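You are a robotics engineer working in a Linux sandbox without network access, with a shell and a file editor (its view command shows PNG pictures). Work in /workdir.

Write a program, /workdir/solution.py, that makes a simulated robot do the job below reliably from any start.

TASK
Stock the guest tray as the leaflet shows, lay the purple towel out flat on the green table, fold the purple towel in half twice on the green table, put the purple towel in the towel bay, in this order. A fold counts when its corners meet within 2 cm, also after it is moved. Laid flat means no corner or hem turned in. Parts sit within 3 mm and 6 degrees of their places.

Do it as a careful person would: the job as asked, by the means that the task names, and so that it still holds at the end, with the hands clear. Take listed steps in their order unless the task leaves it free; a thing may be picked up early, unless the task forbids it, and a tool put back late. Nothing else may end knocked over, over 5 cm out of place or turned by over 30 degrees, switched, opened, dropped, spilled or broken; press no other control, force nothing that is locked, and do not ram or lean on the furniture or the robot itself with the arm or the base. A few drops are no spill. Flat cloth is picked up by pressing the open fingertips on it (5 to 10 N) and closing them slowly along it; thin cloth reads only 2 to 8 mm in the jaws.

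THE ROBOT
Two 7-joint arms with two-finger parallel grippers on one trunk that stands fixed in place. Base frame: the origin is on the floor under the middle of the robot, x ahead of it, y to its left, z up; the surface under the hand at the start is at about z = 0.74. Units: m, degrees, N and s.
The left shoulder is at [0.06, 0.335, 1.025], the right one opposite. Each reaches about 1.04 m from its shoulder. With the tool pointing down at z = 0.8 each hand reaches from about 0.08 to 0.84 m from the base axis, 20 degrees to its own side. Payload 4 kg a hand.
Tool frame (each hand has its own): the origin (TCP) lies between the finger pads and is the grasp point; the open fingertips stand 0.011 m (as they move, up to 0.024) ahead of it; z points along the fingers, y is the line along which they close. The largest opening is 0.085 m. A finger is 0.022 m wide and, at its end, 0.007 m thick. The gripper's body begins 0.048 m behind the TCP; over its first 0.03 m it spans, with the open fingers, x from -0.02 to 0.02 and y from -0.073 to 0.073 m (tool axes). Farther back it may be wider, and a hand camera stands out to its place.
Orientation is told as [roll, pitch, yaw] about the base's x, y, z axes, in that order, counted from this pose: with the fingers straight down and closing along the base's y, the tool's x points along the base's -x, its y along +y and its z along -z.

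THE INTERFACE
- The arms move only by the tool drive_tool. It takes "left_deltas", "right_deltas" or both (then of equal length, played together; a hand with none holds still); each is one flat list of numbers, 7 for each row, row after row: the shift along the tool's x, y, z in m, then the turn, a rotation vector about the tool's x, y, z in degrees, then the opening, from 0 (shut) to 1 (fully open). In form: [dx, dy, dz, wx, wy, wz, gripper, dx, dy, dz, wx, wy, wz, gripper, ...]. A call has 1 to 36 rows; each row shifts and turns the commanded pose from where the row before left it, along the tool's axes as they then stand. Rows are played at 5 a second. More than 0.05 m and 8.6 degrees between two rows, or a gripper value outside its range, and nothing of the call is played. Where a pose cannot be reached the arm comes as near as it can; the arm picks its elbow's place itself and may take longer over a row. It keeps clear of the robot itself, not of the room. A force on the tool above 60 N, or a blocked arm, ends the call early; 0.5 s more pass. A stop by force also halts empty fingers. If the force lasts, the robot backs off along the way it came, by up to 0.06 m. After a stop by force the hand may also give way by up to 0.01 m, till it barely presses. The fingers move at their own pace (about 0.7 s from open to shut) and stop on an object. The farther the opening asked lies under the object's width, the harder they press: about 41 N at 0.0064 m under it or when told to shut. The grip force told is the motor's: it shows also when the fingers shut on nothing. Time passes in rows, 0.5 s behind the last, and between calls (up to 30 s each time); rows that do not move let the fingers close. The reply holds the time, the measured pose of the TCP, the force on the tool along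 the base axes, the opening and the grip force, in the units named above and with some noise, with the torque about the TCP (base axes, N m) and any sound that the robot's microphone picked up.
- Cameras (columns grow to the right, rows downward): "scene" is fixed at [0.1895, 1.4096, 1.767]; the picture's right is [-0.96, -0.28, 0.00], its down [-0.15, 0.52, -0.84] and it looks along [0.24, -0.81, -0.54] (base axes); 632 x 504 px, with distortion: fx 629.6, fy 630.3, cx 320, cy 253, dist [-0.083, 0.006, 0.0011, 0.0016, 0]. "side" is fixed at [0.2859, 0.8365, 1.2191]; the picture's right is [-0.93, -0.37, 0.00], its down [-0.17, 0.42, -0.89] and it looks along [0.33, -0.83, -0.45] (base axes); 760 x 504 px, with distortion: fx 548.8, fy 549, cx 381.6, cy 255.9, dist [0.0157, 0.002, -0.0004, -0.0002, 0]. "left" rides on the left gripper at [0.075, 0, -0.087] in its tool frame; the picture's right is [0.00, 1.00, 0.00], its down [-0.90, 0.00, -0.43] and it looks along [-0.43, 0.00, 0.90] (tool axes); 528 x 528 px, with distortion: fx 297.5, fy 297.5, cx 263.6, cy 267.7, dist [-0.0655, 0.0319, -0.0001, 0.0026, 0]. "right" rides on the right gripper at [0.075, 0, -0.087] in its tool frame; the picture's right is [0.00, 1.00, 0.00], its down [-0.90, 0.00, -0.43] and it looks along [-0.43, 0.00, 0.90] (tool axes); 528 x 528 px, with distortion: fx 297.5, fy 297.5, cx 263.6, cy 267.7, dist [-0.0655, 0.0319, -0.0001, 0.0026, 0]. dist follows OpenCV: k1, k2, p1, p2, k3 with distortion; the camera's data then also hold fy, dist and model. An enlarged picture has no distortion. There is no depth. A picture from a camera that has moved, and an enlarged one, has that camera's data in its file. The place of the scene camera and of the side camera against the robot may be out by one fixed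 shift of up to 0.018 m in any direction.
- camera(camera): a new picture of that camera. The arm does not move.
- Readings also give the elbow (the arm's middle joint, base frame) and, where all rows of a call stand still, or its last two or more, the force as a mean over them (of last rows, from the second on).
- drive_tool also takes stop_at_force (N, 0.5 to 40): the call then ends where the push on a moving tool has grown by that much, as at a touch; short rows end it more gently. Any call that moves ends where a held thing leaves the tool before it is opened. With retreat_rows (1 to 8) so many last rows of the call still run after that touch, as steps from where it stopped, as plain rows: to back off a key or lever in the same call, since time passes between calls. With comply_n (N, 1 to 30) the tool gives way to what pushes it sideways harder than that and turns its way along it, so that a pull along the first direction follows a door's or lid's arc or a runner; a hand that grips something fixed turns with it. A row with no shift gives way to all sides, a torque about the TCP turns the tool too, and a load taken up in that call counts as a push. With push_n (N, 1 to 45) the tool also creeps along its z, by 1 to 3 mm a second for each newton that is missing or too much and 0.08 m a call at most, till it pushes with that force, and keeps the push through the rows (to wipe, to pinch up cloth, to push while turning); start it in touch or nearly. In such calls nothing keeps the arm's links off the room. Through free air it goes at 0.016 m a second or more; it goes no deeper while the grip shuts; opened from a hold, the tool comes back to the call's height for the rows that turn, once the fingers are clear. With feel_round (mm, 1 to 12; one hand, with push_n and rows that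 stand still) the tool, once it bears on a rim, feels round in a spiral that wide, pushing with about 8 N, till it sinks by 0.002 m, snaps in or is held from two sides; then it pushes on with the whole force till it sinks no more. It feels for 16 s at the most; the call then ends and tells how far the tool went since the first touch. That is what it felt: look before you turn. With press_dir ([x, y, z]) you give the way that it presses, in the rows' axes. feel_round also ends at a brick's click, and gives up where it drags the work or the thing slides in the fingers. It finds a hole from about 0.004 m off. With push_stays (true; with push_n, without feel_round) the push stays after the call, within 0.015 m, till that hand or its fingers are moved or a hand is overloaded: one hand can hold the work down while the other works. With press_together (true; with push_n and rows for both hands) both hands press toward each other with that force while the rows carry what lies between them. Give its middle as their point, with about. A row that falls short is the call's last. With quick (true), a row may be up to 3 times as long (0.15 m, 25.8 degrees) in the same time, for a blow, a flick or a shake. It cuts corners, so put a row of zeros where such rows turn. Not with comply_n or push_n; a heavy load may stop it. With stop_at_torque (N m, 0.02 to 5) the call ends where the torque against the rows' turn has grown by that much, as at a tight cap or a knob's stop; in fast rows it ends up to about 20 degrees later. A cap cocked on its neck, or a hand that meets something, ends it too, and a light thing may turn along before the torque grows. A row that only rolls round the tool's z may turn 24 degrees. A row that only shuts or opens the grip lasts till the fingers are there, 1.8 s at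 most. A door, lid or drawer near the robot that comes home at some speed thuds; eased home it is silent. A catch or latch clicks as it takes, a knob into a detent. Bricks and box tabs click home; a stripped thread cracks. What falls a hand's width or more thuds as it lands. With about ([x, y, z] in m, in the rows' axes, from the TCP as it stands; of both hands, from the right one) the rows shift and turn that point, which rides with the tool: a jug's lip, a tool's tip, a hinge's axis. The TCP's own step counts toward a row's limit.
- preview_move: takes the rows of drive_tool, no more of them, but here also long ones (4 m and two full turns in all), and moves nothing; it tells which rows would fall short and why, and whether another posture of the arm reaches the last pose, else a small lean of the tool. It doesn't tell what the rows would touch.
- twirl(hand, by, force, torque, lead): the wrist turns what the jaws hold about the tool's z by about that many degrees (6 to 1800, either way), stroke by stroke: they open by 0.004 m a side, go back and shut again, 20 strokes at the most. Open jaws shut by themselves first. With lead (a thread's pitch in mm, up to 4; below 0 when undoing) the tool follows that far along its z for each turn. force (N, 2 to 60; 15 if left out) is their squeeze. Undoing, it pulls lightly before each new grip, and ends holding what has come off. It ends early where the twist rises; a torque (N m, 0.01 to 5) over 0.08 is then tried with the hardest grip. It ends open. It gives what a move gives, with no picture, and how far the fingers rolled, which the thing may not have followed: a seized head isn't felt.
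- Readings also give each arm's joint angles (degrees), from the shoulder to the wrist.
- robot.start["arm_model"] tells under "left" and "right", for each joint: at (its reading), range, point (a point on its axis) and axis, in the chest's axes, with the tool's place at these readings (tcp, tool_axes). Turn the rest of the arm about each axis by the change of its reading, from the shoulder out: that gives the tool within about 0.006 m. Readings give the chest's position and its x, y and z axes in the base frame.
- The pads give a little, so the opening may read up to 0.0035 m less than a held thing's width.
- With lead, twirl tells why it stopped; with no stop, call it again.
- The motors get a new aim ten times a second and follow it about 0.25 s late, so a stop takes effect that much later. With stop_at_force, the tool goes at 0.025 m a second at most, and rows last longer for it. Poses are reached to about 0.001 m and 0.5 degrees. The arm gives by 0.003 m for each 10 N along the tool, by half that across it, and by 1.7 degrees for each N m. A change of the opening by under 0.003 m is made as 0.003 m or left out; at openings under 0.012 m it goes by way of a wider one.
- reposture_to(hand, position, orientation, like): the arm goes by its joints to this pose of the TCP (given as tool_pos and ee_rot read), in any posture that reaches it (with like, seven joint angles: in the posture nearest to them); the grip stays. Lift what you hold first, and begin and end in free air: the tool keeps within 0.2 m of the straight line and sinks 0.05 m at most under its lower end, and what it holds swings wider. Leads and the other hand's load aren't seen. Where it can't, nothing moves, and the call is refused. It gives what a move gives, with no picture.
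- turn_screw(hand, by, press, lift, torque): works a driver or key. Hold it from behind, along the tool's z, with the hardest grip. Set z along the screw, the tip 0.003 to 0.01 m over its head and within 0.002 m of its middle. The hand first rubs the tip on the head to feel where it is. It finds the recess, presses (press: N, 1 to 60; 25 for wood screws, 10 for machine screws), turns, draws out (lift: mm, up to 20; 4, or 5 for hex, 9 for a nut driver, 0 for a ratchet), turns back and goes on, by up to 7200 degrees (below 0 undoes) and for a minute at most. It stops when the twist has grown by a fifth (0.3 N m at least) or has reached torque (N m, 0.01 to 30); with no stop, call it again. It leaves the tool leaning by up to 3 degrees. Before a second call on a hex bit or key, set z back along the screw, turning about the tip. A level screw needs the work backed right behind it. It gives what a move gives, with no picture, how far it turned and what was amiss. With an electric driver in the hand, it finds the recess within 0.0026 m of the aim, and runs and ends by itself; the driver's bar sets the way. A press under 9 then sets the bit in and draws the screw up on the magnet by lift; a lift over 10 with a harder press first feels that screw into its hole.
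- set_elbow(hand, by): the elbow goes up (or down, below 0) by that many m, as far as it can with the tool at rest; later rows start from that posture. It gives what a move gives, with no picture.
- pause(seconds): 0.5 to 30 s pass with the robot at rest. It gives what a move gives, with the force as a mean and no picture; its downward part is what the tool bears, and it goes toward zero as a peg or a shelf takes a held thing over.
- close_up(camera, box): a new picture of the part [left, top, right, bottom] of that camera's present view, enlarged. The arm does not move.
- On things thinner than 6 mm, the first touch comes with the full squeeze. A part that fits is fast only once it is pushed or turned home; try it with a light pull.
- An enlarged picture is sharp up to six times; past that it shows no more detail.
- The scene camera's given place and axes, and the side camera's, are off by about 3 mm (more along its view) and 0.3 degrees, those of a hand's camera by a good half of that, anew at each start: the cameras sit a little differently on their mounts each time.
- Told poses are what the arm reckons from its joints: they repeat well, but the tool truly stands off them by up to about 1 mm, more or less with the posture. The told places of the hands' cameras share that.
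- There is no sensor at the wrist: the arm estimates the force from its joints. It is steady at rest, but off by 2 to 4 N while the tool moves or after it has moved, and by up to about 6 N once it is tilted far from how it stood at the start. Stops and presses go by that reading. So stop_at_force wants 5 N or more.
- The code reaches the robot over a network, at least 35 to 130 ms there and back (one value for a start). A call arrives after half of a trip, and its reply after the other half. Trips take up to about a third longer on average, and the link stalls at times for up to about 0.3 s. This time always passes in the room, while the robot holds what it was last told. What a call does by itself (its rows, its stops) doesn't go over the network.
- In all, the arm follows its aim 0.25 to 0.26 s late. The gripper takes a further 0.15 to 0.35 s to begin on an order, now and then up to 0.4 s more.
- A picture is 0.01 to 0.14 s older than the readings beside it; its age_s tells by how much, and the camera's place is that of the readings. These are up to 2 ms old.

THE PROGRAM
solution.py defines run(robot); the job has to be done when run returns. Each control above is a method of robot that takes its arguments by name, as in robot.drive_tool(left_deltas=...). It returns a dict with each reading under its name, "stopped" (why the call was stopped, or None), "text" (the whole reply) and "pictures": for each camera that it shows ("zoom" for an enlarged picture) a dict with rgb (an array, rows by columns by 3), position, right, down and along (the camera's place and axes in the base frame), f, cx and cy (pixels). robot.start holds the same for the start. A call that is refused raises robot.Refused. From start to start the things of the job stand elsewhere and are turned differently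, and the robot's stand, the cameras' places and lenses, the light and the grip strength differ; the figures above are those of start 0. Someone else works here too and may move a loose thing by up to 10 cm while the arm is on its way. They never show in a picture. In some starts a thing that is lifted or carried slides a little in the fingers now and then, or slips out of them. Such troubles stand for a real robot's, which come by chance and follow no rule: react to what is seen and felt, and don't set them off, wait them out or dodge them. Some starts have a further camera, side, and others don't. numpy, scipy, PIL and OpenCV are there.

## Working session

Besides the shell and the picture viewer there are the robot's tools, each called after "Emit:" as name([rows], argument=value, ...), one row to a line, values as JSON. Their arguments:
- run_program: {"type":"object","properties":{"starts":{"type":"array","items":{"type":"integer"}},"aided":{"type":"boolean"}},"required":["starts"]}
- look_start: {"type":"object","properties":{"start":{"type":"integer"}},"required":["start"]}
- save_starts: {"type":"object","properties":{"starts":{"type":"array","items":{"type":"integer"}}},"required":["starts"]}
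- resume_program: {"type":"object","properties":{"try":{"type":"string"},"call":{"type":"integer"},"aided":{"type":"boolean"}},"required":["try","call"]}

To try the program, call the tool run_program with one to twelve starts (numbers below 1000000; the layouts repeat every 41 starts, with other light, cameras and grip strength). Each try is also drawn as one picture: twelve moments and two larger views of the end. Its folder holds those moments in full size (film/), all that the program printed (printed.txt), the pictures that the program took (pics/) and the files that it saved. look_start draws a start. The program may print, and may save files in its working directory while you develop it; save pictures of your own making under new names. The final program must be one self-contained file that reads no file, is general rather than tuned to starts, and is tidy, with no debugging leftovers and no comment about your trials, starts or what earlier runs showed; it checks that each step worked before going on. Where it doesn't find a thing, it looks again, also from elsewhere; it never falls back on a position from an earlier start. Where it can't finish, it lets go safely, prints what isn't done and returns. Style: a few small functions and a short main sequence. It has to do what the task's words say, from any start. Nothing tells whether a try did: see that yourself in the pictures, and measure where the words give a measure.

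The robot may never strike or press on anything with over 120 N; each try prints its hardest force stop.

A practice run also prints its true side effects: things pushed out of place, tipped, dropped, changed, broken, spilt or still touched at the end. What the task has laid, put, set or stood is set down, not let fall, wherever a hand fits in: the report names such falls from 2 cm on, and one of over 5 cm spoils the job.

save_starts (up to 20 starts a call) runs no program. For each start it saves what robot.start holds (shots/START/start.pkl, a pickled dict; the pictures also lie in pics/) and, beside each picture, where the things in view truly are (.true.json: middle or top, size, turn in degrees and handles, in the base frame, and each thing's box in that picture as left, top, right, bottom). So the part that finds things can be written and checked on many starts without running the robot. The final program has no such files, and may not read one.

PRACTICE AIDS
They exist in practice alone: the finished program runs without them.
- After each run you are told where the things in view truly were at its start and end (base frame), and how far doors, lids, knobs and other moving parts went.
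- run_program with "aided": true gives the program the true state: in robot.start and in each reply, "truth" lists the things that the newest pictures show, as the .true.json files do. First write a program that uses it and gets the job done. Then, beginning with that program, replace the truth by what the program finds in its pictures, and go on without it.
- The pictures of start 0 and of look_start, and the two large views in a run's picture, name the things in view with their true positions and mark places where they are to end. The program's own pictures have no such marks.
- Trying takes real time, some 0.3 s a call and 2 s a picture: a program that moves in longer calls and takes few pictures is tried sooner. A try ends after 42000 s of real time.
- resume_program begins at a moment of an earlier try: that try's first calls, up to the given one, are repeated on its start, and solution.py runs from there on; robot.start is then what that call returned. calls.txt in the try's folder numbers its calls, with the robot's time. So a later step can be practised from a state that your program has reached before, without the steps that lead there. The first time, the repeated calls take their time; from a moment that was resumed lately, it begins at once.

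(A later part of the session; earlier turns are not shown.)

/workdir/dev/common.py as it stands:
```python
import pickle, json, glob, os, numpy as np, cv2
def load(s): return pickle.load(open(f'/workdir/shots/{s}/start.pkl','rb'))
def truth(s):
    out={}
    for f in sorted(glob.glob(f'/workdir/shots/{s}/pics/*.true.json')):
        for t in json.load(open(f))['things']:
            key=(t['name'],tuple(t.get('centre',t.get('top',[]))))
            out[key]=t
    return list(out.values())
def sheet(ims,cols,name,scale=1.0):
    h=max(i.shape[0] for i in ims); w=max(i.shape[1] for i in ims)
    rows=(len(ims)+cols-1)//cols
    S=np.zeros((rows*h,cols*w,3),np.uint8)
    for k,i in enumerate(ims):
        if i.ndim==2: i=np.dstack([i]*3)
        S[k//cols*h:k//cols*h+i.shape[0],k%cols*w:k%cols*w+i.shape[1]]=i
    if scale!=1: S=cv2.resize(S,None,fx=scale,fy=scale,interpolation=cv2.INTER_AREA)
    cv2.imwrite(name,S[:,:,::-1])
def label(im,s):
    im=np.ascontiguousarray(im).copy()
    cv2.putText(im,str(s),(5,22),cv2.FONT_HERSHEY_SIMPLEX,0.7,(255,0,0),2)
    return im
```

View /workdir/view/scene0.png

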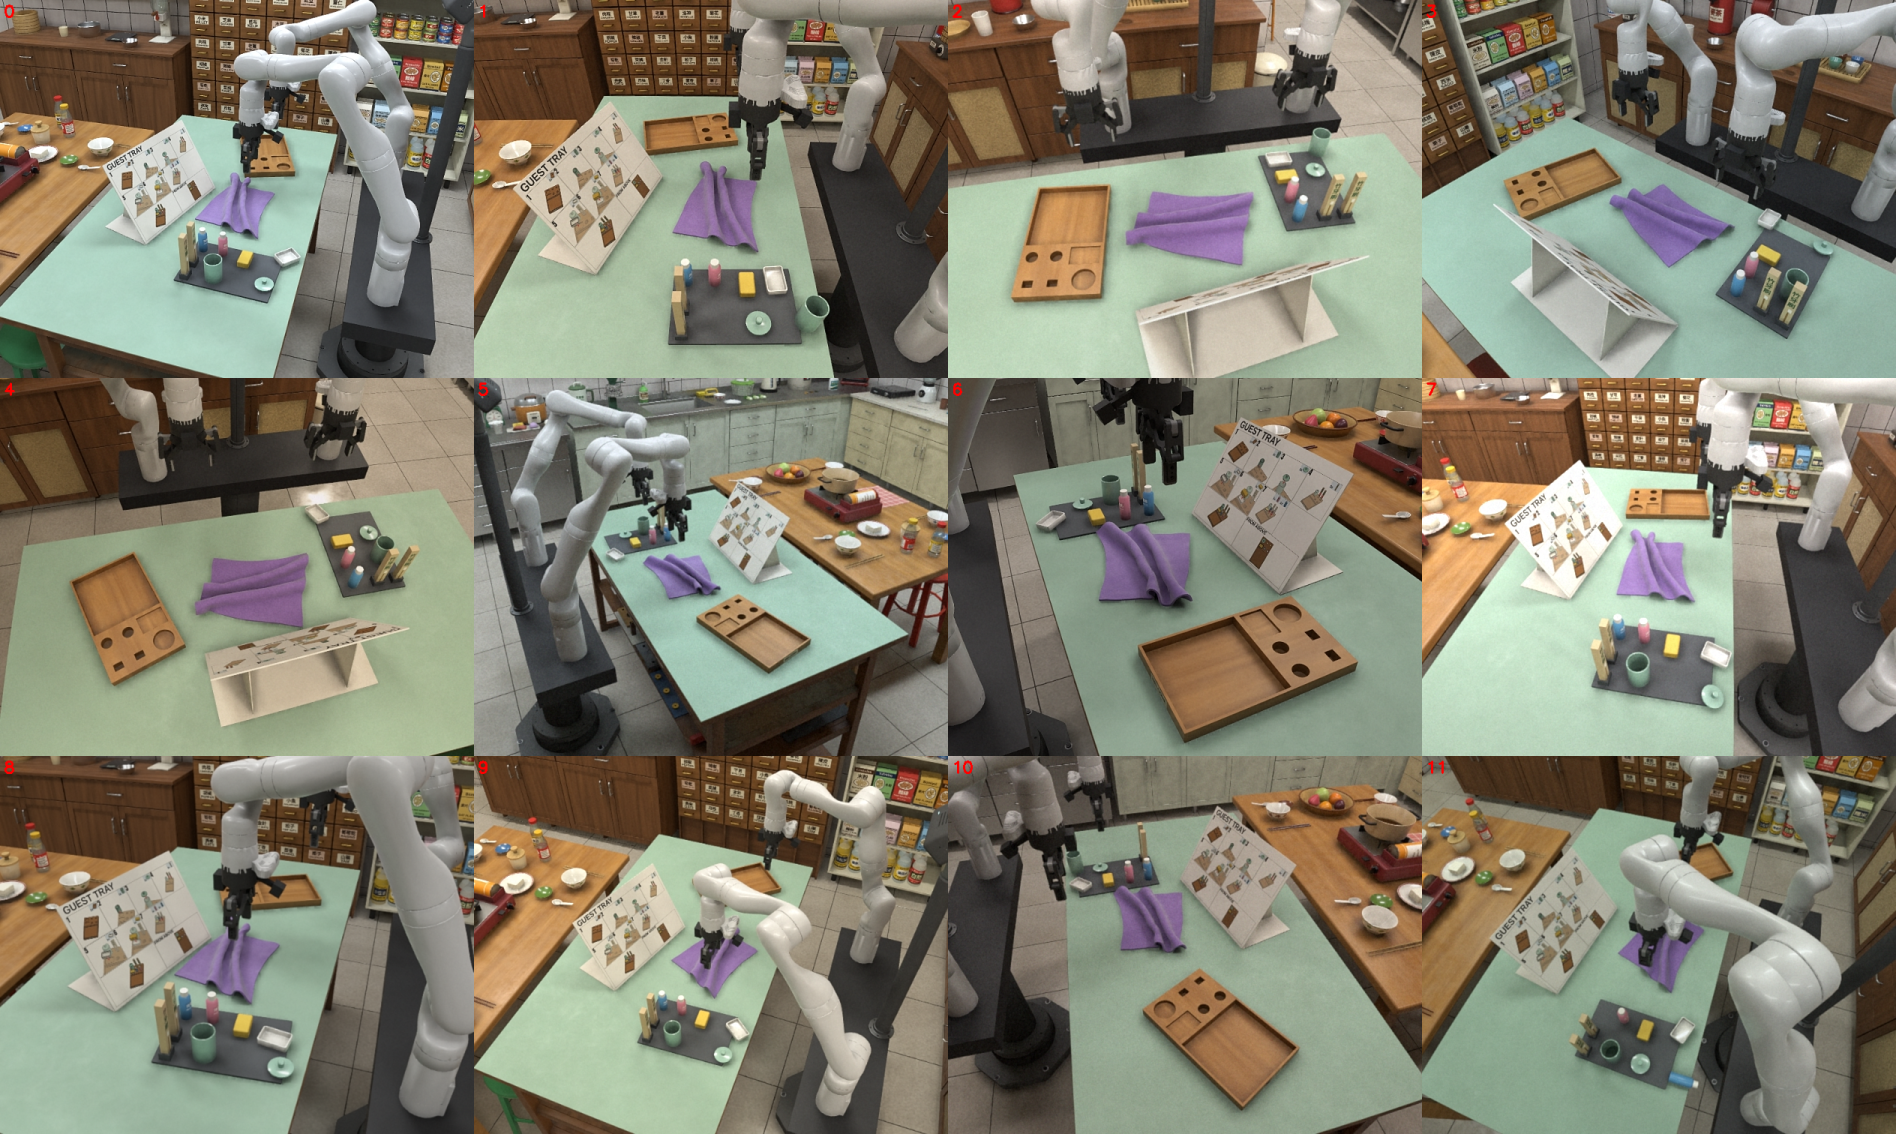

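View /workdir/view/scene12.png

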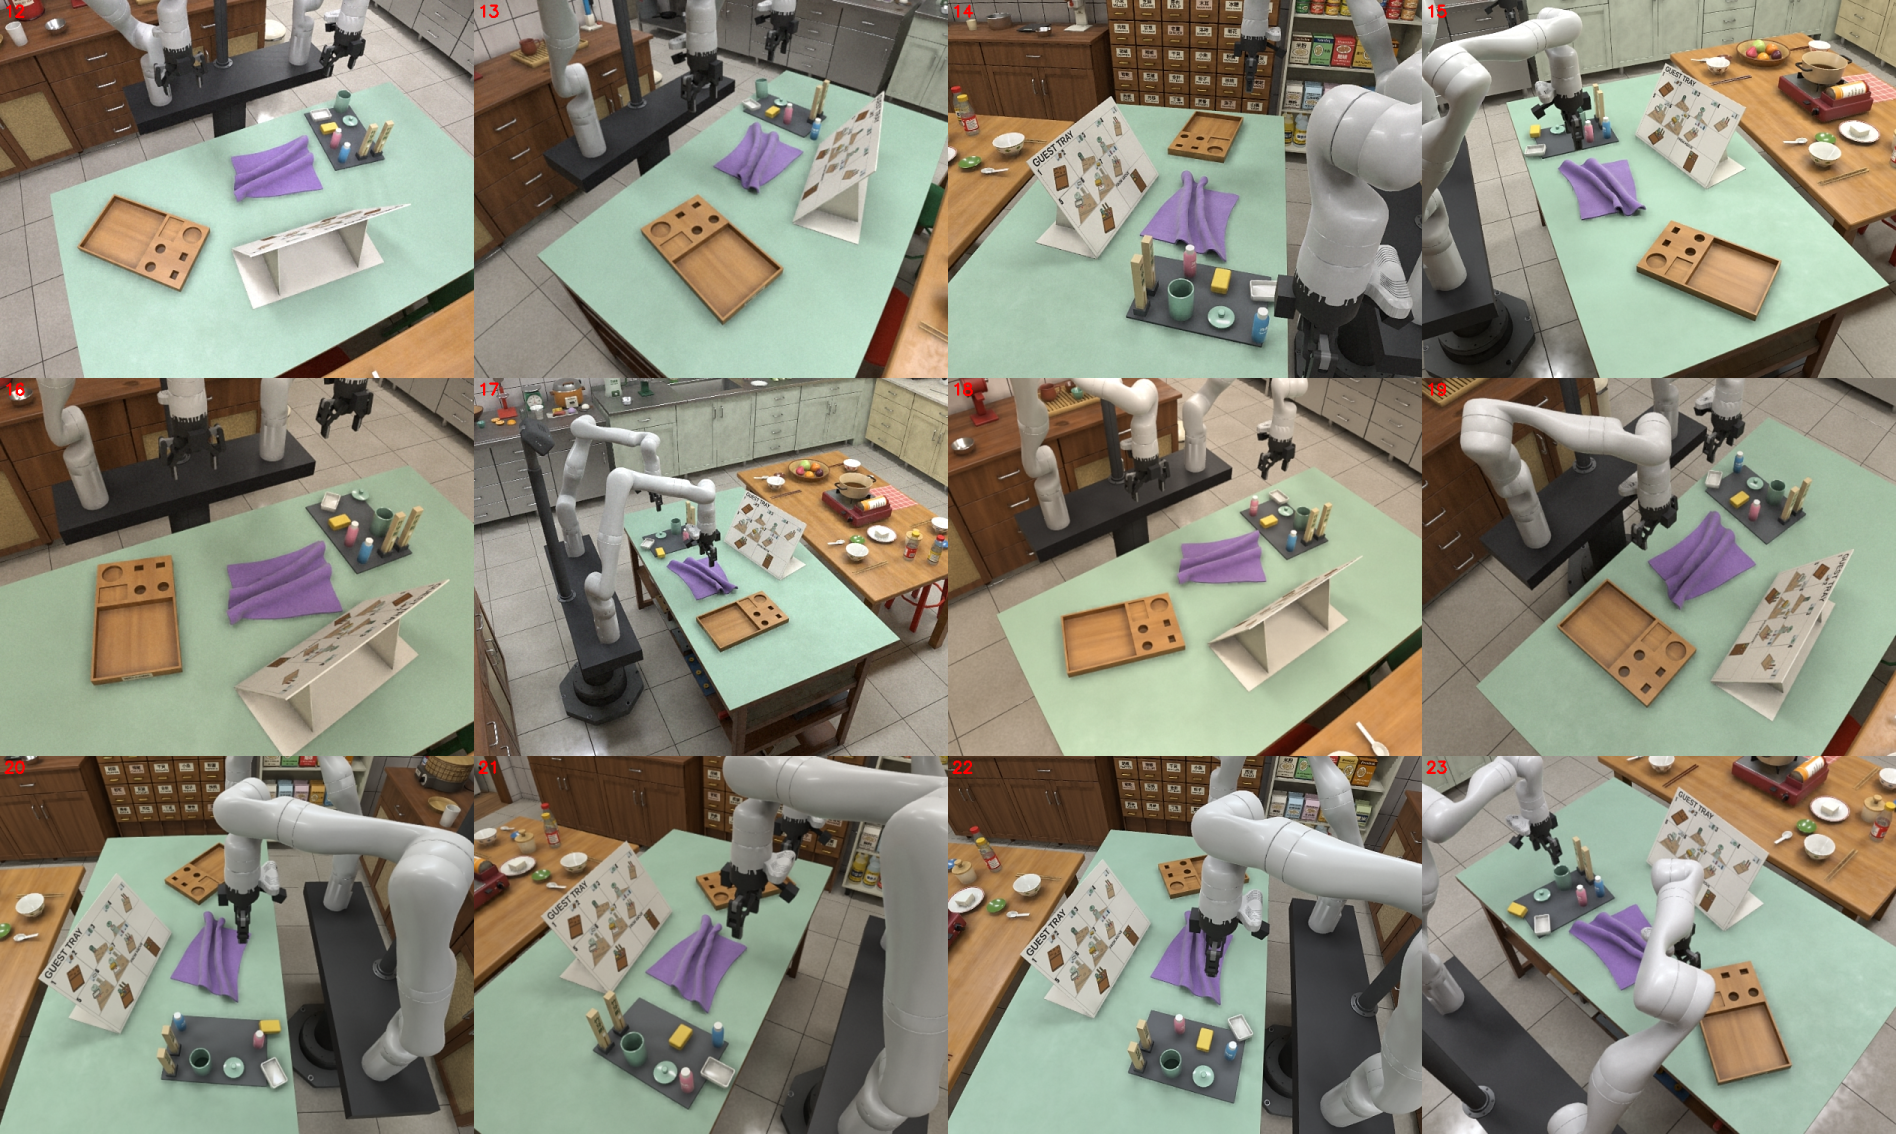

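```bash
cd /workdir/dev; python3 -c "
from common import *
import math
ab={'green rinsing cup':'cup','green cup lid':'lid','shampoo bottle':'sha','body wash bottle':'bw','white soap dish':'dish','yellow soap bar':'soap','toothbrush box':'tb'}
for s in range(52):
    T=truth(s); g={t['name']:t for t in T}
    b=g['grey parts board']; a=math.radians(b['yaw']); c,sn=math.cos(a),math.sin(a)
    o=f\"{s:2d} tab{g['green table']['top'][:2]} tray{g['guest tray']['centre'][:2]},{g['guest tray']['yaw']:.0f} brd{b['centre'][:2]},{b['yaw']:.0f} \"
    lf=g.get('leaflet'); o+=f\"leaf{lf['centre'][:2]},{lf['yaw']:.0f}\" if lf else ''
    o+='\n      '
    nom={'cup':(-55,35),'lid':(-55,-55),'sha':(60,115),'bw':(60,45),'dish':(60,-107),'soap':(45,-35),'tb':(0,120)}
    for t in T:
        if t['name'] in ab:
            dx,dy=t['centre'][0]-b['centre'][0],t['centre'][1]-b['centre'][1]
            u,v=1000*(c*dx+sn*dy),1000*(-sn*dx+c*dy)
            n=ab[t['name']]
            if n=='tb' and abs(v-120)<3 and t['tilt']==0: continue
            if math.hypot(u-nom[n][0],v-nom[n][1])>4 or t['tilt']: o+=f\" {n}({u:.0f},{v:.0f},z{t['centre'][2]},y{t['yaw']:.0f},t{t['tilt']})\"
    print(o)
"
```

```text
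 0 tab[0.72, 0.0] tray[0.596, -0.404],20 brd[0.529, 0.35],-92 leaf[0.874, 0.087],-105
       lid(-40,-122,z0.761,y3,t0) dish(102,-160,z0.755,y50,t8)
 1 tab[0.67, -0.1] tray[0.641, -0.495],103 brd[0.473, 0.238],-88 
       cup(-48,-173,z0.781,y-123,t9)
 2 tab[0.67, -0.15] tray[0.523, -0.495],-97 brd[0.457, 0.194],-93 
       cup(-94,-145,z0.784,y-155,t0) dish(46,-115,z0.756,y-93,t0)
 3 tab[0.67, -0.15] tray[0.574, -0.545],-109 brd[0.47, 0.2],-90 leaf[0.837, -0.137],-91
       lid(-70,-166,z0.758,y15,t12) dish(105,-170,z0.754,y1,t7)
 4 tab[0.72, -0.05] tray[0.621, -0.445],-69 brd[0.527, 0.283],-90 
       dish(88,-163,z0.754,y-160,t7)
 5 tab[0.72, -0.05] tray[0.642, -0.515],14 brd[0.529, 0.296],-94 
       dish(109,-146,z0.755,y112,t8)
 6 tab[0.67, -0.1] tray[0.564, -0.446],-89 brd[0.482, 0.222],-92 leaf[0.818, -0.088],-87
       dish(9,-157,z0.755,y37,t8)
 7 tab[0.77, -0.1] tray[0.641, -0.508],-83 brd[0.566, 0.258],-91 
       lid(-79,-154,z0.76,y119,t19) dish(38,-154,z0.755,y164,t9)
 8 tab[0.72, -0.05] tray[0.616, -0.453],-64 brd[0.513, 0.296],-84 leaf[0.855, 0.059],-105
       lid(-63,-143,z0.761,y-94,t0) dish(20,-118,z0.756,y-7,t0)
 9 tab[0.77, -0.1] tray[0.661, -0.553],-48 brd[0.57, 0.238],-87 
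       lid(-64,-142,z0.761,y144,t0) dish(45,-161,z0.755,y143,t7)
10 tab[0.77, -0.15] tray[0.731, -0.587],29 brd[0.557, 0.173],-89 
       cup(-71,-147,z0.784,y68,t0) dish(44,-138,z0.756,y-46,t0)
11 tab[0.67, -0.1] tray[0.508, -0.523],-51 brd[0.475, 0.259],-91 leaf[0.841, -0.031],-98
       sha(-59,-193,z0.755,y-89,t90) dish(85,-147,z0.756,y-108,t0)
12 tab[0.77, -0.1] tray[0.674, -0.57],-46 brd[0.554, 0.24],-99 
       cup(-52,-136,z0.784,y43,t0) dish(45,-115,z0.756,y-99,t0)
13 tab[0.72, 0.0] tray[0.686, -0.429],78 brd[0.514, 0.325],-93 leaf[0.867, 0.029],-77
       cup(-64,-167,z0.782,y171,t11) sha(75,178,z0.783,y0,t0) dish(49,-141,z0.756,y-18,t0)
14 tab[0.77, 0.05] tray[0.658, -0.42],-7 brd[0.557, 0.376],-94 
       sha(-82,-140,z0.79,y-126,t0) dish(42,-142,z0.756,y-172,t0)Traceback (most recent call last):
  File "<string>", line 7, in <module>
    b=g['grey parts board']; a=math.radians(b['yaw']); c,sn=math.cos(a),math.sin(a)
      ~^^^^^^^^^^^^^^^^^^^^
KeyError: 'grey parts board'
```

```bash
cd /workdir; cat > solution.py <<'E'
import numpy as np, cv2
def run(robot):
    r=robot.close_up(camera='side',box=[70,90,360,335])
    print({k:(v if k!='rgb' else v.shape) for k,v in r['pictures']['zoom'].items()})
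    for b in ([80,110,200,230],[150,100,270,220],[220,95,340,215],[110,180,230,300],[190,170,310,290],[240,170,350,280],[170,220,270,320]):
        robot.close_up(camera='side',box=b)
    r=robot.close_up(camera='right',box=[0,110,280,390])
    r=robot.close_up(camera='left',box=[270,0,528,390])
    r=robot.close_up(camera='side',box=[190,240,540,500])
    print(r['text'])
    print(robot.start.keys())
    print(robot.start['truth'])
    print([m for m in dir(robot) if not m.startswith('_')])
E
```

```text
(no output)
```

Emit:
run_program(starts=[0], aided=true)

```text
start 0: the program ran to its end; ended at 2 s after 11 calls; force stops 0; side effects: none; picture: runs/004_start0/film.png
truly, at the start (base frame, m): guest tray middle [0.596, -0.404, 0.753], turned 20.0 degrees; green rinsing cup middle [0.565, 0.404, 0.784], turned -92.0 degrees; green cup lid middle [0.408, 0.394, 0.761], turned 3.0 degrees; shampoo bottle middle [0.641, 0.286, 0.79], turned -92.0 degrees; body wash bottle middle [0.571, 0.289, 0.79], turned -92.0 degrees; white soap dish middle [0.366, 0.254, 0.755], turned 50.0 degrees; yellow soap bar middle [0.492, 0.306, 0.759], turned -92.0 degrees; toothbrush box middle [0.651, 0.421, 0.827], turned -92.0 degrees; toothbrush box middle [0.649, 0.361, 0.827], turned -92.0 degrees; purple towel middle [0.604, 0.005, 0.754], its own corners [[0.731, 0.129, 0.743], [0.484, 0.175, 0.744], [0.489, -0.117, 0.743], [0.687, -0.168, 0.758]], 62% lying open; green table top [0.72, 0.0, 0.74], turned -90.0 degrees; towel bay top [0.619, -0.47, 0.745], turned 20.0 degrees; grey parts board middle [0.529, 0.35, 0.753], turned -92.0 degrees; leaflet middle [0.874, 0.087, 0.873], turned -105.0 degrees
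truly, at the end (base frame, m): guest tray middle [0.596, -0.404, 0.753], turned 20.0 degrees; green rinsing cup middle [0.565, 0.404, 0.784], turned -92.0 degrees; green cup lid middle [0.408, 0.394, 0.761], turned 3.0 degrees; shampoo bottle middle [0.641, 0.286, 0.79], turned -92.0 degrees; body wash bottle middle [0.571, 0.289, 0.79], turned -92.0 degrees; white soap dish middle [0.366, 0.254, 0.755], turned 50.0 degrees; yellow soap bar middle [0.492, 0.306, 0.759], turned -92.0 degrees; toothbrush box middle [0.651, 0.421, 0.827], turned -92.0 degrees; toothbrush box middle [0.649, 0.361, 0.827], turned -92.0 degrees; purple towel middle [0.604, 0.005, 0.754], its own corners [[0.731, 0.129, 0.743], [0.484, 0.175, 0.744], [0.489, -0.117, 0.743], [0.687, -0.168, 0.758]], 62% lying open; green table top [0.72, 0.0, 0.74], turned -90.0 degrees; towel bay top [0.619, -0.47, 0.745], turned 20.0 degrees; grey parts board middle [0.529, 0.35, 0.753], turned -92.0 degrees; leaflet middle [0.874, 0.087, 0.873], turned -105.0 degrees
and cy of its own
dict_keys(['stopped', 'text', 'clock', 'left_tool_pos', 'left_ee_rot', 'left_force', 'left_ft_torque', 'left_width', 'left_grip_force', 'left_joint angles', 'left_elbow', 'right_tool_pos', 'right_ee_rot', 'right_force', 'right_ft_torque', 'right_width', 'right_grip_force', 'right_joint angles', 'right_elbow', 'chest position', 'chest axes', 'truth', 'pictures', 'arm_model'])
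[{'name': 'guest tray', 'centre': [0.596, -0.404, 0.753], 'size': [0.21, 0.35, 0.026], 'yaw': 20.0, 'tilt': 0, 'foot_top_z': [0.74, 0.766]}, {'name': 'green rinsing cup', 'centre': [0.565, 0.404, 0.784], 'size': [0.056, 0.056, 0.075], 'yaw': -92.0, 'tilt': 0, 'foot_top_z': [0.747, 0.822]}, {'name': 'green cup lid', 'centre': [0.408, 0.394, 0.761], 'size': [0.057, 0.057, 0.028], 'yaw': 3.0, 'tilt': 0, 'foot_top_z': [0.747, 0.775]}, {'name': 'shampoo bottle', 'centre': [0.641, 0.286, 0.79], 'size': [0.029, 0.029, 0.086], 'yaw': -92.0, 'tilt': 0, 'foot_top_z': [0.747, 0.833]}, {'name': 'body wash bottle', 'centre': [0.571, 0.289, 0.79], 'size': [0.029, 0.029, 0.086], 'yaw': -92.0, 'tilt': 0, 'foot_top_z': [0.747, 0.833]}, {'name': 'white soap dish', 'centre': [0.366, 0.254, 0.755], 'size': [0.074, 0.05, 0.018], 'yaw': 50.0, 'tilt': 8, 'foot_top_z': [0.74, 0.77]}, {'name': 'yellow soap bar', 'centre': [0.492, 0.306, 0.759], 'size': [0.062, 0.038, 0.024], 'yaw': -92.0, 'tilt': 0, 'foot_top_z': [0.747, 0.771]}, {'name': 'toothbrush box', 'centre': [0.651, 0.421, 0.827], 'size': [0.024, 0.018, 0.16], 'yaw': -92.0, 'tilt': 0, 'foot_top_z': [0.747, 0.907]}, {'name': 'toothbrush box', 'centre': [0.649, 0.361, 0.827], 'size': [0.024, 0.018, 0.16], 'yaw': -92.0, 'tilt': 0, 'foot_top_z': [0.747, 0.907]}, {'name': 'purple towel', 'centre': [0.604, 0.005, 0.754], 'corners': [[0.489, -0.117, 0.743], [0.687, -0.168, 0.758], [0.731, 0.129, 0.743], [0.484, 0.175, 0.744]], 'top_z': 0.783, 'own_corners': [[0.731, 0.129, 0.743], [0.484, 0.175, 0.744], [0.489, -0.117, 0.743], [0.687, -0.168, 0.758]], 'lies_open': 0.62}, {'name': 'green table', 'top': [0.72, 0.0, 0.74], 'size': [1.44, 0.8], 'yaw': -90.0}, {'name': 'towel bay', 'top': [0.619, -0.47, 0.745], 'size': [0.194, 0.194], 'yaw': 20.0},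 {'name': 'grey parts board', 'centre': [0.529, 0.35, 0.753], 'size': [0.2, 0.3, 0.027], 'yaw': -92.0, 'tilt': 0, 'foot_top_z': [0.74, 0.767]}, {'name': 'leaflet', 'centre': [0.874, 0.087, 0.873], 'size': [0.42, 0.193, 0.265], 'yaw': -105.0, 'tilt': 0, 'foot_top_z': [0.74, 1.005]}]
['Refused', 'start']
```

```bash
cd /workdir; ls -R runs | head -60; cat runs/004_start0/printed.txt | cut -c1-600; cat runs/004_start0/calls.txt
cd dev; python3 -c "
from common import *
import math
ab={'green rinsing cup':'cup','green cup lid':'lid','shampoo bottle':'sha','body wash bottle':'bw','white soap dish':'dish','yellow soap bar':'soap','toothbrush box':'tb'}
for s in range(15,52):
    T=truth(s); g={t['name']:t for t in T}
    b=g.get('grey parts board')
    if b is None:
        tb=[t for t in T if t['name']=='toothbrush box']
        a=math.radians(tb[0]['yaw']); c,sn=math.cos(a),math.sin(a); m=np.mean([t['centre'] for t in tb],0)
        b={'centre':[round(m[0]-(c*-.045-sn*.12),3),round(m[1]-(sn*-.045+c*.12),3)],'yaw':tb[0]['yaw']}
    a=math.radians(b['yaw']); c,sn=math.cos(a),math.sin(a)
    o=f\"{s:2d} tab{g['green table']['top'][:2]} tray{g['guest tray']['centre'][:2]},{g['guest tray']['yaw']:.0f} brd{np.round(b['centre'][:2],3)},{b['yaw']:.0f} \"
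    lf=g.get('leaflet'); o+=f\"leaf{lf['centre'][:2]},{lf['yaw']:.0f}\" if lf else ''
    o+='\n      '
    nom={'cup':(-55,35),'lid':(-55,-55),'sha':(60,115),'bw':(60,45),'dish':(60,-107),'soap':(45,-35),'tb':(0,120)}
    for t in T:
        if t['name'] in ab:
            dx,dy=t['centre'][0]-b['centre'][0],t['centre'][1]-b['centre'][1]
            u,v=1000*(c*dx+sn*dy),1000*(-sn*dx+c*dy)
            n=ab[t['name']]
            if n=='tb' and abs(v-120)<3 and t['tilt']==0: continue
            if math.hypot(u-nom[n][0],v-nom[n][1])>4 or t['tilt']: o+=f\" {n}({u:.0f},{v:.0f},z{t['centre'][2]},y{t['yaw']:.0f},t{t['tilt']})\"
    print(o)
"
```

```text
runs:
004_start0

runs/004_start0:
calls.txt
film
film.png
pics
printed.txt
solution.py

runs/004_start0/film:
00_0s.png
01_0s.png
02_0s.png
03_0s.png
04_0s.png
05_0s.png
06_2s.png
07_2s.png
08_2s.png
09_2s.png
10_2s.png
11_2s.png

runs/004_start0/pics:
000_left.json
000_left.png
000_right.json
000_right.png
000_scene.json
000_scene.png
000_side.json
000_side.png
001_zoom.json
001_zoom.png
002_zoom.json
002_zoom.png
003_zoom.json
003_zoom.png
004_zoom.json
004_zoom.png
005_zoom.json
005_zoom.png
006_zoom.json
006_zoom.png
007_zoom.json
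007_zoom.png
008_zoom.json
008_zoom.png
009_zoom.json
009_zoom.png
010_zoom.json
010_zoom.png
011_zoom.json
011_zoom.png
{'position': array([0.2859, 0.8365, 1.2191]), 'right': array([-0.9288, -0.3705,  0.    ]), 'down': array([-0.1657,  0.4155, -0.8944]), 'along': array([ 0.3314, -0.8307, -0.4473]), 'f': 1132.0, 'cx': 721.7, 'cy': 341.3, 'age_s': 0.093, 'rgb': (505, 760, 3)}
1.95 times; it has an f, cx and cy of its own
dict_keys(['stopped', 'text', 'clock', 'left_tool_pos', 'left_ee_rot', 'left_force', 'left_ft_torque', 'left_width', 'left_grip_force', 'left_joint angles', 'left_elbow', 'right_tool_pos', 'right_ee_rot', 'right_force', 'right_ft_torque', 'right_width', 'right_grip_force', 'right_joint angles', 'right_elbow', 'chest position', 'chest axes', 'truth', 'pictures', 'arm_model'])
[{'name': 'guest tray', 'centre': [0.596, -0.404, 0.753], 'size': [0.21, 0.35, 0.026], 'yaw': 20.0, 'tilt': 0, 'foot_top_z': [0.74, 0.766]}, {'name': 'green rinsing cup', 'centre': [0.565, 0.404, 0.784], 'size': [0.056, 0.056, 0.075], 'yaw': -92.0, 'tilt': 0, 'foot_top_z': [0.747, 0.822]}, {'name': 'green cup lid', 'centre': [0.408, 0.394, 0.761], 'size': [0.057, 0.057, 0.028], 'yaw': 3.0, 'tilt': 0, 'foot_top_z': [0.747, 0.775]}, {'name': 'shampoo bottle', 'centre': [0.641, 0.286, 0.79], 'size': [0.029, 0.029, 0.086], 'yaw': -92.0, 'tilt': 0, 'foot_top_z': [0.747, 0.833]}, {'name': 'body wash
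['Refused', 'start']
1 0.1 s close_up
2 0.3 s close_up
3 0.4 s close_up
4 0.6 s close_up
5 0.8 s close_up
6 0.9 s close_up
7 1.1 s close_up
8 1.2 s close_up
9 1.4 s close_up
10 1.6 s close_up
11 1.7 s close_up
15 tab[0.77, -0.1] tray[0.744, -0.578],39 brd[0.572 0.231],-90 
       dish(54,-165,z0.754,y158,t7) soap(-75,-140,z0.759,y-104,t0)
16 tab[0.72, 0.05] tray[0.561, -0.307],77 brd[0.52 0.4 ],-90 
       lid(-96,-124,z0.761,y105,t0) dish(19,-129,z0.756,y-46,t0)
17 tab[0.77, -0.15] tray[0.616, -0.495],-85 brd[0.571 0.209],-89 
       dish(-11,-149,z0.756,y45,t0) soap(97,-117,z0.759,y-96,t0)
18 tab[0.77, 0.05] tray[0.662, -0.374],-19 brd[0.58  0.378],-95 
       bw(64,-111,z0.79,y55,t0) dish(-85,-139,z0.756,y178,t0)
19 tab[0.72, -0.05] tray[0.534, -0.403],-90 brd[0.525 0.264],-100 leaf[0.865, -0.122],-84
       sha(-54,-147,z0.79,y48,t0) dish(46,-162,z0.754,y-65,t8)
20 tab[0.72, -0.1] tray[0.583, -0.528],-41 brd[0.531 0.27 ],-94 
       bw(19,-123,z0.79,y80,t0) dish(-64,-169,z0.754,y115,t7) soap(72,-157,z0.758,y6,t10)
21 tab[0.77, 0.0] tray[0.656, -0.427],-40 brd[0.571 0.346],-94 
       sha(85,-124,z0.79,y14,t0) bw(-57,-121,z0.79,y168,t0) dish(10,-167,z0.754,y180,t7)
22 tab[0.67, -0.1] tray[0.551, -0.539],-63 brd[0.474 0.247],-95 
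       sha(22,-114,z0.79,y139,t0) dish(110,-128,z0.755,y-58,t7)
23 tab[0.77, 0.05] tray[0.605, -0.348],-34 brd[0.562 0.379],-101 
       dish(66,-115,z0.756,y-126,t0) soap(-42,-157,z0.758,y105,t11)
24 tab[0.82, 0.0] tray[0.671, -0.319],-96 brd[0.623 0.326],-88 
       dish(-45,-168,z0.754,y130,t7) soap(62,-138,z0.759,y75,t0)
25 tab[0.67, -0.15] tray[0.48, -0.554],-26 brd[0.453 0.165],-94 
       dish(44,-128,z0.756,y-51,t0) soap(-78,-135,z0.759,y-52,t0)
26 tab[0.62, -0.1] tray[0.502, -0.534],-32 brd[0.418 0.255],-90 
       dish(-42,-148,z0.756,y31,t0) soap(109,-117,z0.758,y-143,t10)
27 tab[0.62, -0.05] tray[0.469, -0.39],-104 brd[0.42 0.3 ],-90 
       cup(-97,-137,z0.784,y32,t0) dish(62,-142,z0.756,y-40,t0)
28 tab[0.67, -0.05] tray[0.506, -0.389],-89 brd[0.481 0.315],-91 leaf[0.866, -0.16],-92
       cup(-69,-162,z0.783,y-145,t13) dish(101,-125,z0.756,y61,t9)
29 tab[0.67, 0.05] tray[0.461, -0.354],20 brd[0.457 0.371],-80 leaf[0.807, -0.01],-106
       dish(-99,-134,z0.756,y-72,t0)
30 tab[0.77, -0.05] tray[0.641, -0.502],-55 brd[0.561 0.289],-94 
       sha(-56,-138,z0.79,y-4,t0) bw(-143,-122,z0.755,y-3,t90) dish(35,-142,z0.756,y71,t0)
31 tab[0.77, 0.05] tray[0.591, -0.366],8 brd[0.558 0.383],-93 
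       dish(96,-140,z0.756,y176,t0) soap(-111,-124,z0.757,y104,t9)
32 tab[0.67, 0.0] tray[0.493, -0.419],20 brd[0.46  0.362],-99 leaf[0.825, -0.069],-84
       lid(-58,-134,z0.761,y85,t0) dish(87,-142,z0.756,y-124,t0)
33 tab[0.77, -0.15] tray[0.625, -0.577],-22 brd[0.563 0.189],-87 
       lid(-112,-126,z0.759,y-59,t13) dish(6,-159,z0.755,y-173,t9)
34 tab[0.77, 0.0] tray[0.712, -0.473],-21 brd[0.58  0.356],-95 
       sha(121,-169,z0.783,y98,t0) dish(37,-163,z0.754,y-19,t7) soap(-61,-139,z0.759,y78,t0)
35 tab[0.77, -0.05] tray[0.745, -0.462],106 brd[0.557 0.303],-87 
       cup(-61,-142,z0.784,y-70,t0) dish(47,-126,z0.756,y37,t0)
36 tab[0.77, -0.1] tray[0.67, -0.578],-52 brd[0.579 0.21 ],-93 
       lid(-65,-165,z0.758,y28,t12) dish(44,-115,z0.756,y-93,t0)
37 tab[0.72, 0.0] tray[0.591, -0.457],-8 brd[0.531 0.353],-99 
       lid(-42,-137,z0.761,y-91,t0) dish(99,-141,z0.756,y-89,t0)
38 tab[0.67, -0.05] tray[0.478, -0.4],-85 brd[0.471 0.271],-90 leaf[0.808, -0.073],-97
       bw(-117,-149,z0.783,y103,t0) dish(45,-144,z0.756,y54,t0)
39 tab[0.62, 0.0] tray[0.629, -0.362],89 brd[0.419 0.347],-92 leaf[0.797, 0.042],-80
       lid(-106,-125,z0.76,y54,t17) dish(99,-144,z0.756,y164,t0)
40 tab[0.77, -0.05] tray[0.732, -0.438],105 brd[0.568 0.267],-92 
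       lid(-82,-142,z0.761,y-147,t0) dish(58,-153,z0.755,y-24,t9)
41 tab[0.72, 0.0] tray[0.596, -0.404],20 brd[0.528 0.35 ],-92 
       lid(-41,-121,z0.761,y3,t0) dish(102,-159,z0.755,y50,t8)
42 tab[0.67, -0.1] tray[0.641, -0.495],103 brd[0.473 0.238],-88 
       cup(-48,-173,z0.781,y-123,t9)
43 tab[0.67, -0.15] tray[0.523, -0.495],-97 brd[0.457 0.194],-93 leaf[0.827, -0.117],-83
       cup(-94,-145,z0.784,y-155,t0) dish(46,-115,z0.756,y-93,t0)
44 tab[0.67, -0.15] tray[0.574, -0.545],-109 brd[0.47 0.2 ],-90 
       lid(-70,-166,z0.758,y15,t12) dish(105,-170,z0.754,y1,t7)
45 tab[0.72, -0.05] tray[0.621, -0.445],-69 brd[0.527 0.283],-90 leaf[0.856, -0.02],-86
       dish(88,-163,z0.754,y-160,t7)
46 tab[0.72, -0.05] tray[0.642, -0.515],14 brd[0.529 0.296],-94 
       dish(109,-146,z0.755,y112,t8)
47 tab[0.67, -0.1] tray[0.564, -0.446],-89 brd[0.482 0.222],-92 
       dish(9,-157,z0.755,y37,t8)
48 tab[0.77, -0.1] tray[0.641, -0.508],-83 brd[0.566 0.258],-91 
       lid(-79,-154,z0.76,y119,t19) dish(38,-154,z0.755,y164,t9)
49 tab[0.72, -0.05] tray[0.616, -0.453],-64 brd[0.513 0.296],-84 leaf[0.855, 0.059],-105
       lid(-63,-143,z0.761,y-94,t0) dish(20,-118,z0.756,y-7,t0)
50 tab[0.77, -0.1] tray[0.661, -0.552],-48 brd[0.57  0.239],-87 
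       lid(-64,-143,z0.761,y144,t0) dish(45,-161,z0.755,y143,t7)
51 tab[0.77, -0.15] tray[0.731, -0.587],29 brd[0.557 0.173],-89 
       cup(-71,-147,z0.784,y68,t0) dish(44,-138,z0.756,y-46,t0)
```

View /workdir/runs/004_start0/pics/001_zoom.png

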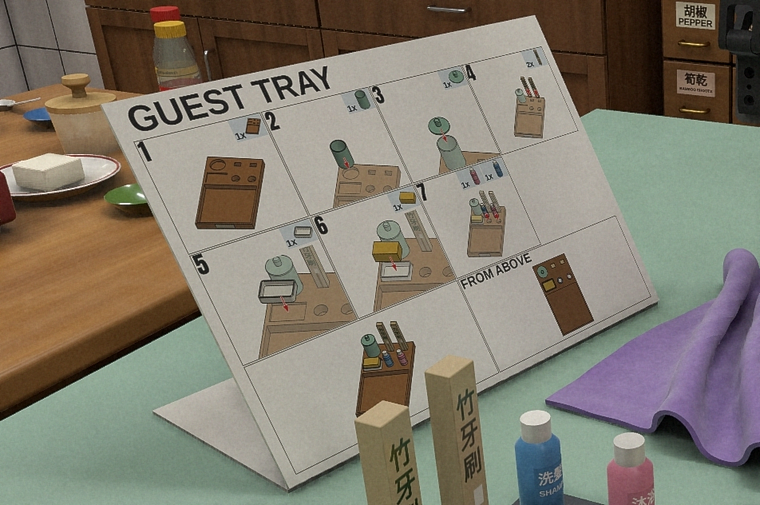

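```bash
cd /workdir/dev; python3 -c "
from common import *
ims=[cv2.imread(f'../runs/004_start0/pics/{k:03d}_zoom.png')[:,:,::-1] for k in range(2,12)]
print([i.shape for i in ims])
sheet(ims[:6],3,'../view/a.png',0.8); sheet(ims[7:],3,'../view/b.png')"
```

```text
[(505, 760, 3), (505, 760, 3), (505, 760, 3), (505, 760, 3), (505, 760, 3), (505, 760, 3), (505, 760, 3), (528, 528, 3), (528, 528, 3), (505, 760, 3)]
```

View /workdir/view/a.png

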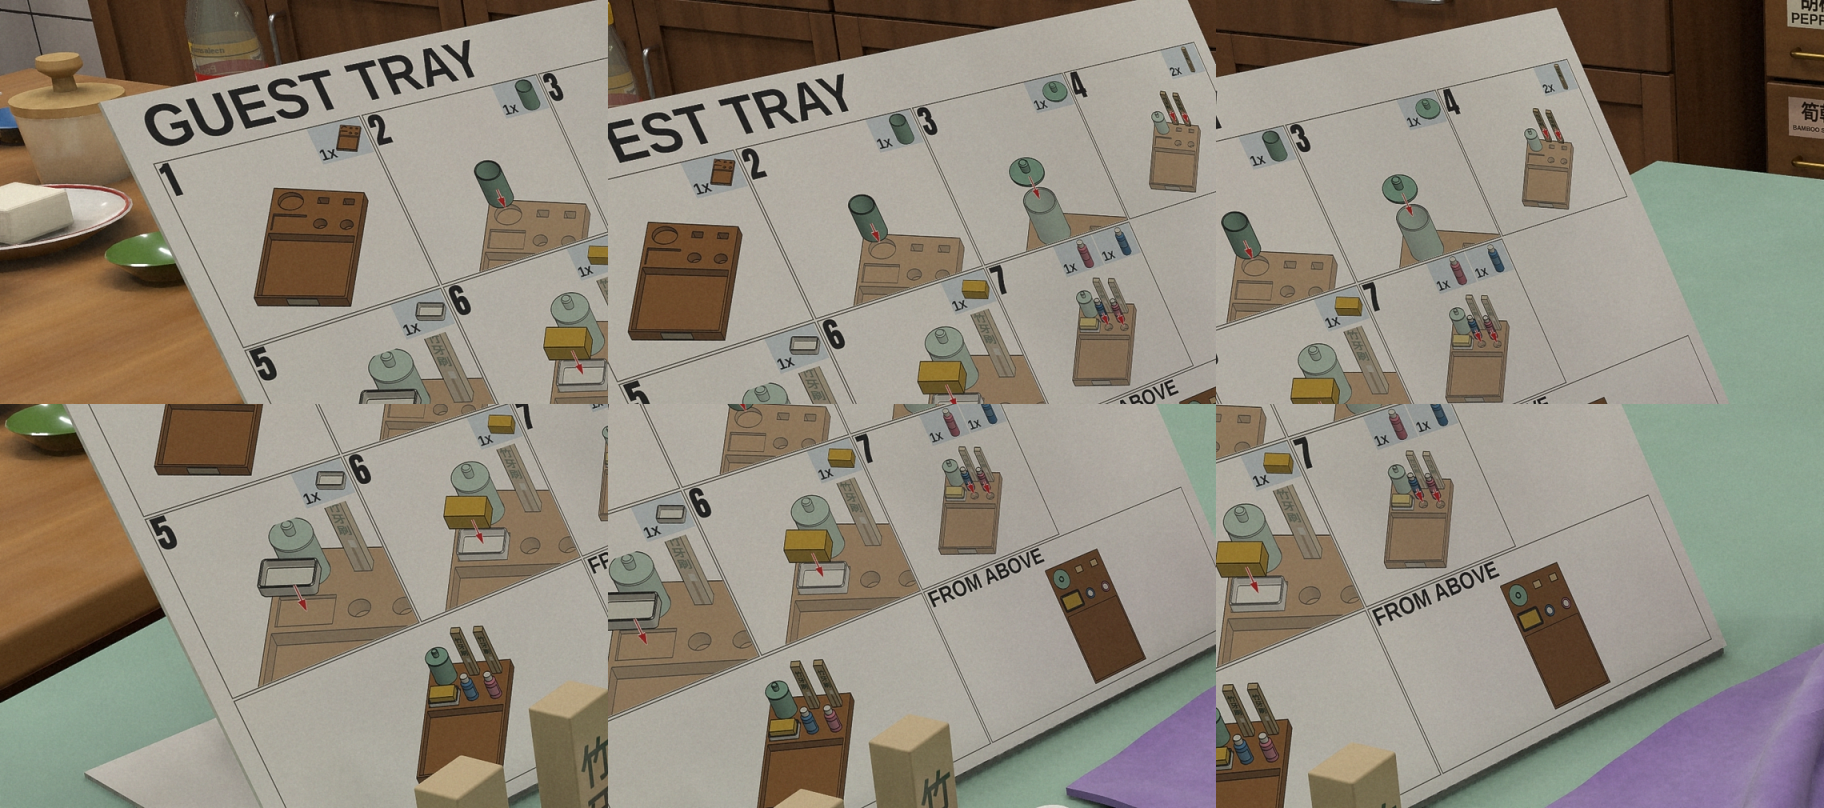

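View /workdir/view/b.png

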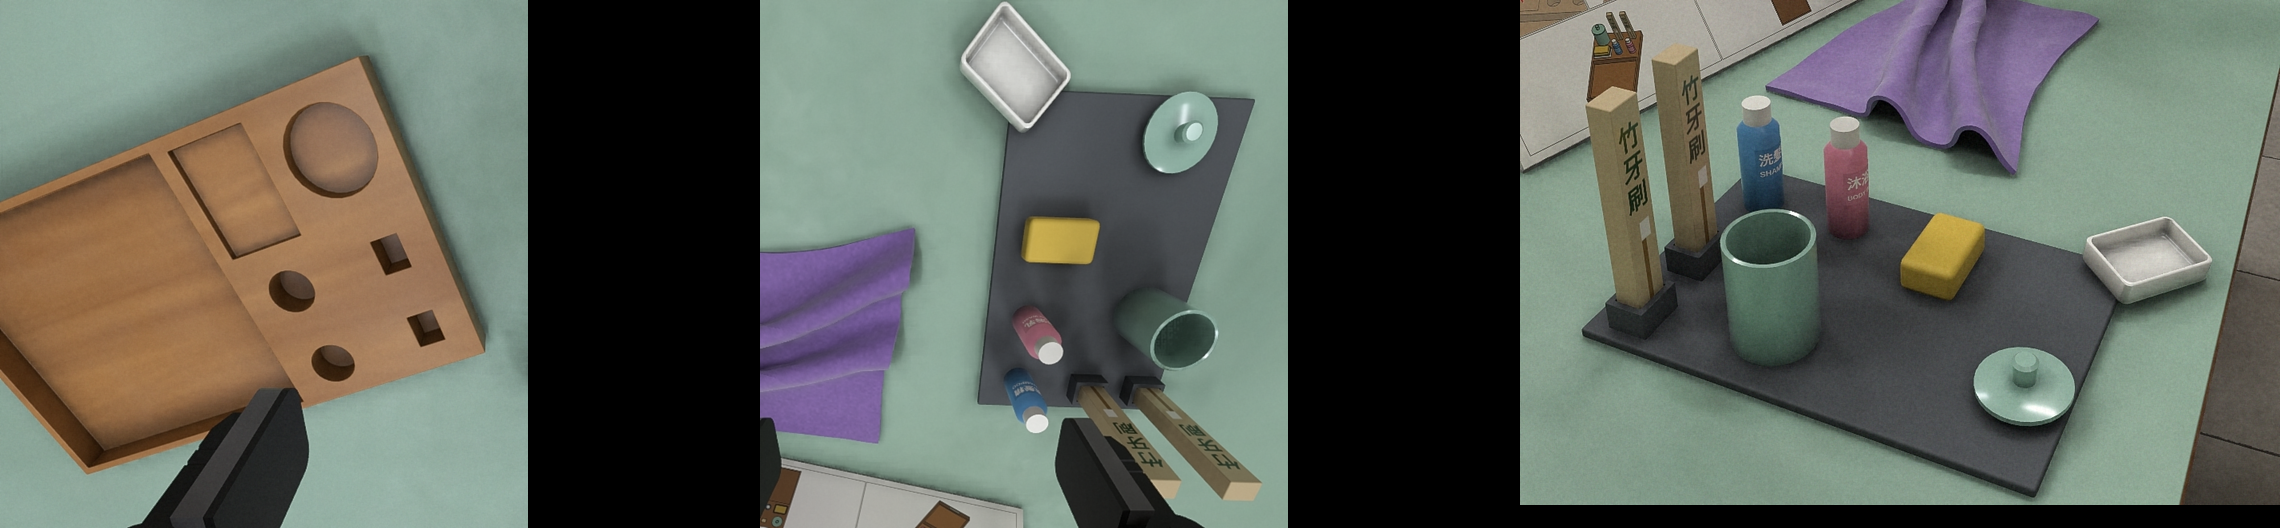

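```bash
cd /workdir; cat > dev/exp_base.py <<'E'
import time, pickle
import numpy as np, cv2
from scipy.spatial.transform import Rotation as Rot
R0=np.diag([-1.,1,-1])
def rpy(r=0,p=0,y=0): return Rot.from_euler('xyz',[r,p,y],degrees=True).as_matrix()@R0
class Bot:
    def __init__(s,robot):
        s.r=robot; s.last=robot.start; s.grip={h:min(1,robot.start[h+'_width']/0.085) for h in('left','right')}
    def call(s,name,**k):
        t=time.time(); r=getattr(s.r,name)(**k)
        if 'clock' in r: s.last=r
        s.dt=time.time()-t
        return r
    def pose(s,h): return np.array(s.last[h+'_tool_pos']), rpy(*s.last[h+'_ee_rot'])
    def rows(s,h,way,step=0.04,ang=8):
        p,R=s.pose(h); out=[]; g=s.grip[h]
        for w in way:
            q,Q=np.array(w[0],float),w[1]; g2=w[2] if len(w)>2 and w[2] is not None else g
            rv=Rot.from_matrix(R.T@Q).as_rotvec()
            n=w[3] if len(w)>3 else int(max(1,np.ceil(np.linalg.norm(q-p)/step),np.ceil(np.degrees(np.linalg.norm(rv))/ang)))
            d=(q-p)/n
            for i in range(n):
                out.append([*(R.T@d),*np.degrees(rv/n),g+(g2-g)*(i+1)/n]); R=R@Rot.from_rotvec(rv/n).as_matrix()
            p=q; g=g2
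        s.grip[h]=g
        return out
    def go(s,left=None,right=None,step=0.04,ang=8,**k):
        rows={h:s.rows(h,w,step,ang) for h,w in(('left',left),('right',right)) if w}
        n=max(len(v) for v in rows.values())
        for h,v in rows.items(): v+=[[0]*6+[v[-1][6]]]*(n-len(v))
        for i in range(0,n,36):
            r=s.call('drive_tool',**{h+'_deltas':[float(np.clip(x,0,1)) if j==6 else float(x) for row in v[i:i+36] for j,x in enumerate(row)] for h,v in rows.items()},**k)
            if r['stopped']: print('stopped',r['stopped']); break
        return r
    def show(s,h,tag=''):
        l=s.last; print(tag,h,'t',l['clock'],'real %.1f'%s.dt,l[h+'_tool_pos'],l[h+'_ee_rot'],'F',l[h+'_force'],'w',l[h+'_width'],'gf',l[h+'_grip_force'],'q',l[h+'_joint angles'])
    def shot(s,cam,box=None):
        r=s.call('camera',camera=cam) if box is None else s.call('close_up',camera=cam,box=[int(b) for b in box])
        return r['pictures']['zoom' if box is not None else cam]
E
cat > dev/e1.py <<'E'
def run(robot):
    b=Bot(robot); pics=[]
    def snap(h,boxes=()):
        b.show(h)
        p=b.shot(h); p['pose']=b.pose(h); p['hand']=h; pics.append(p); print('pic real',b.dt)
        for bx in boxes:
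            p=b.shot(h,bx); p['pose']=b.pose(h); p['hand']=h; pics.append(p)
    r=b.go(right=[([0.60,-0.33,0.92],rpy(0,0,0))],left=[([0.48,0.33,0.98],rpy(0,0,0))])
    print(r.keys(),r['pictures'].keys()); print(r['text'])
    snap('right',[[100,60,430,390]]); snap('left')
    b.go(right=[([0.56,-0.37,0.92],rpy(0,0,-90))],left=[([0.52,0.30,0.98],rpy(0,0,90))])
    snap('right',[[100,60,430,390]]); snap('left')
    b.go(right=[([0.52,-0.33,0.92],rpy(0,0,-179))],left=[([0.48,0.33,0.98],rpy(0,0,179))])
    snap('right',[[100,60,430,390]]); snap('left')
    b.go(right=[([0.56,-0.29,0.92],rpy(0,0,-268))],left=[([0.52,0.38,0.98],rpy(0,0,268))])
    snap('right',[[100,60,430,390]]); snap('left')
    r=b.call('preview_move',right_deltas=[0,0,0,0,0,100,1, 0.5,0,0,0,0,0,1]); print(r.keys(),r['text'])
    r=b.call('preview_move',right_deltas=[0,0,0,0,0,-100,1]); print(r['text'])
    for g in (0.75,0.5,0.25,0):
        p,R=b.pose('right'); b.go(right=[(p,R,g,1)]); snap('right')
    b.shot('side'); b.shot('scene')
    pickle.dump(pics,open('e1.pkl','wb'))
E
cat dev/exp_base.py dev/e1.py > solution.py
```

```text
(no output)
```

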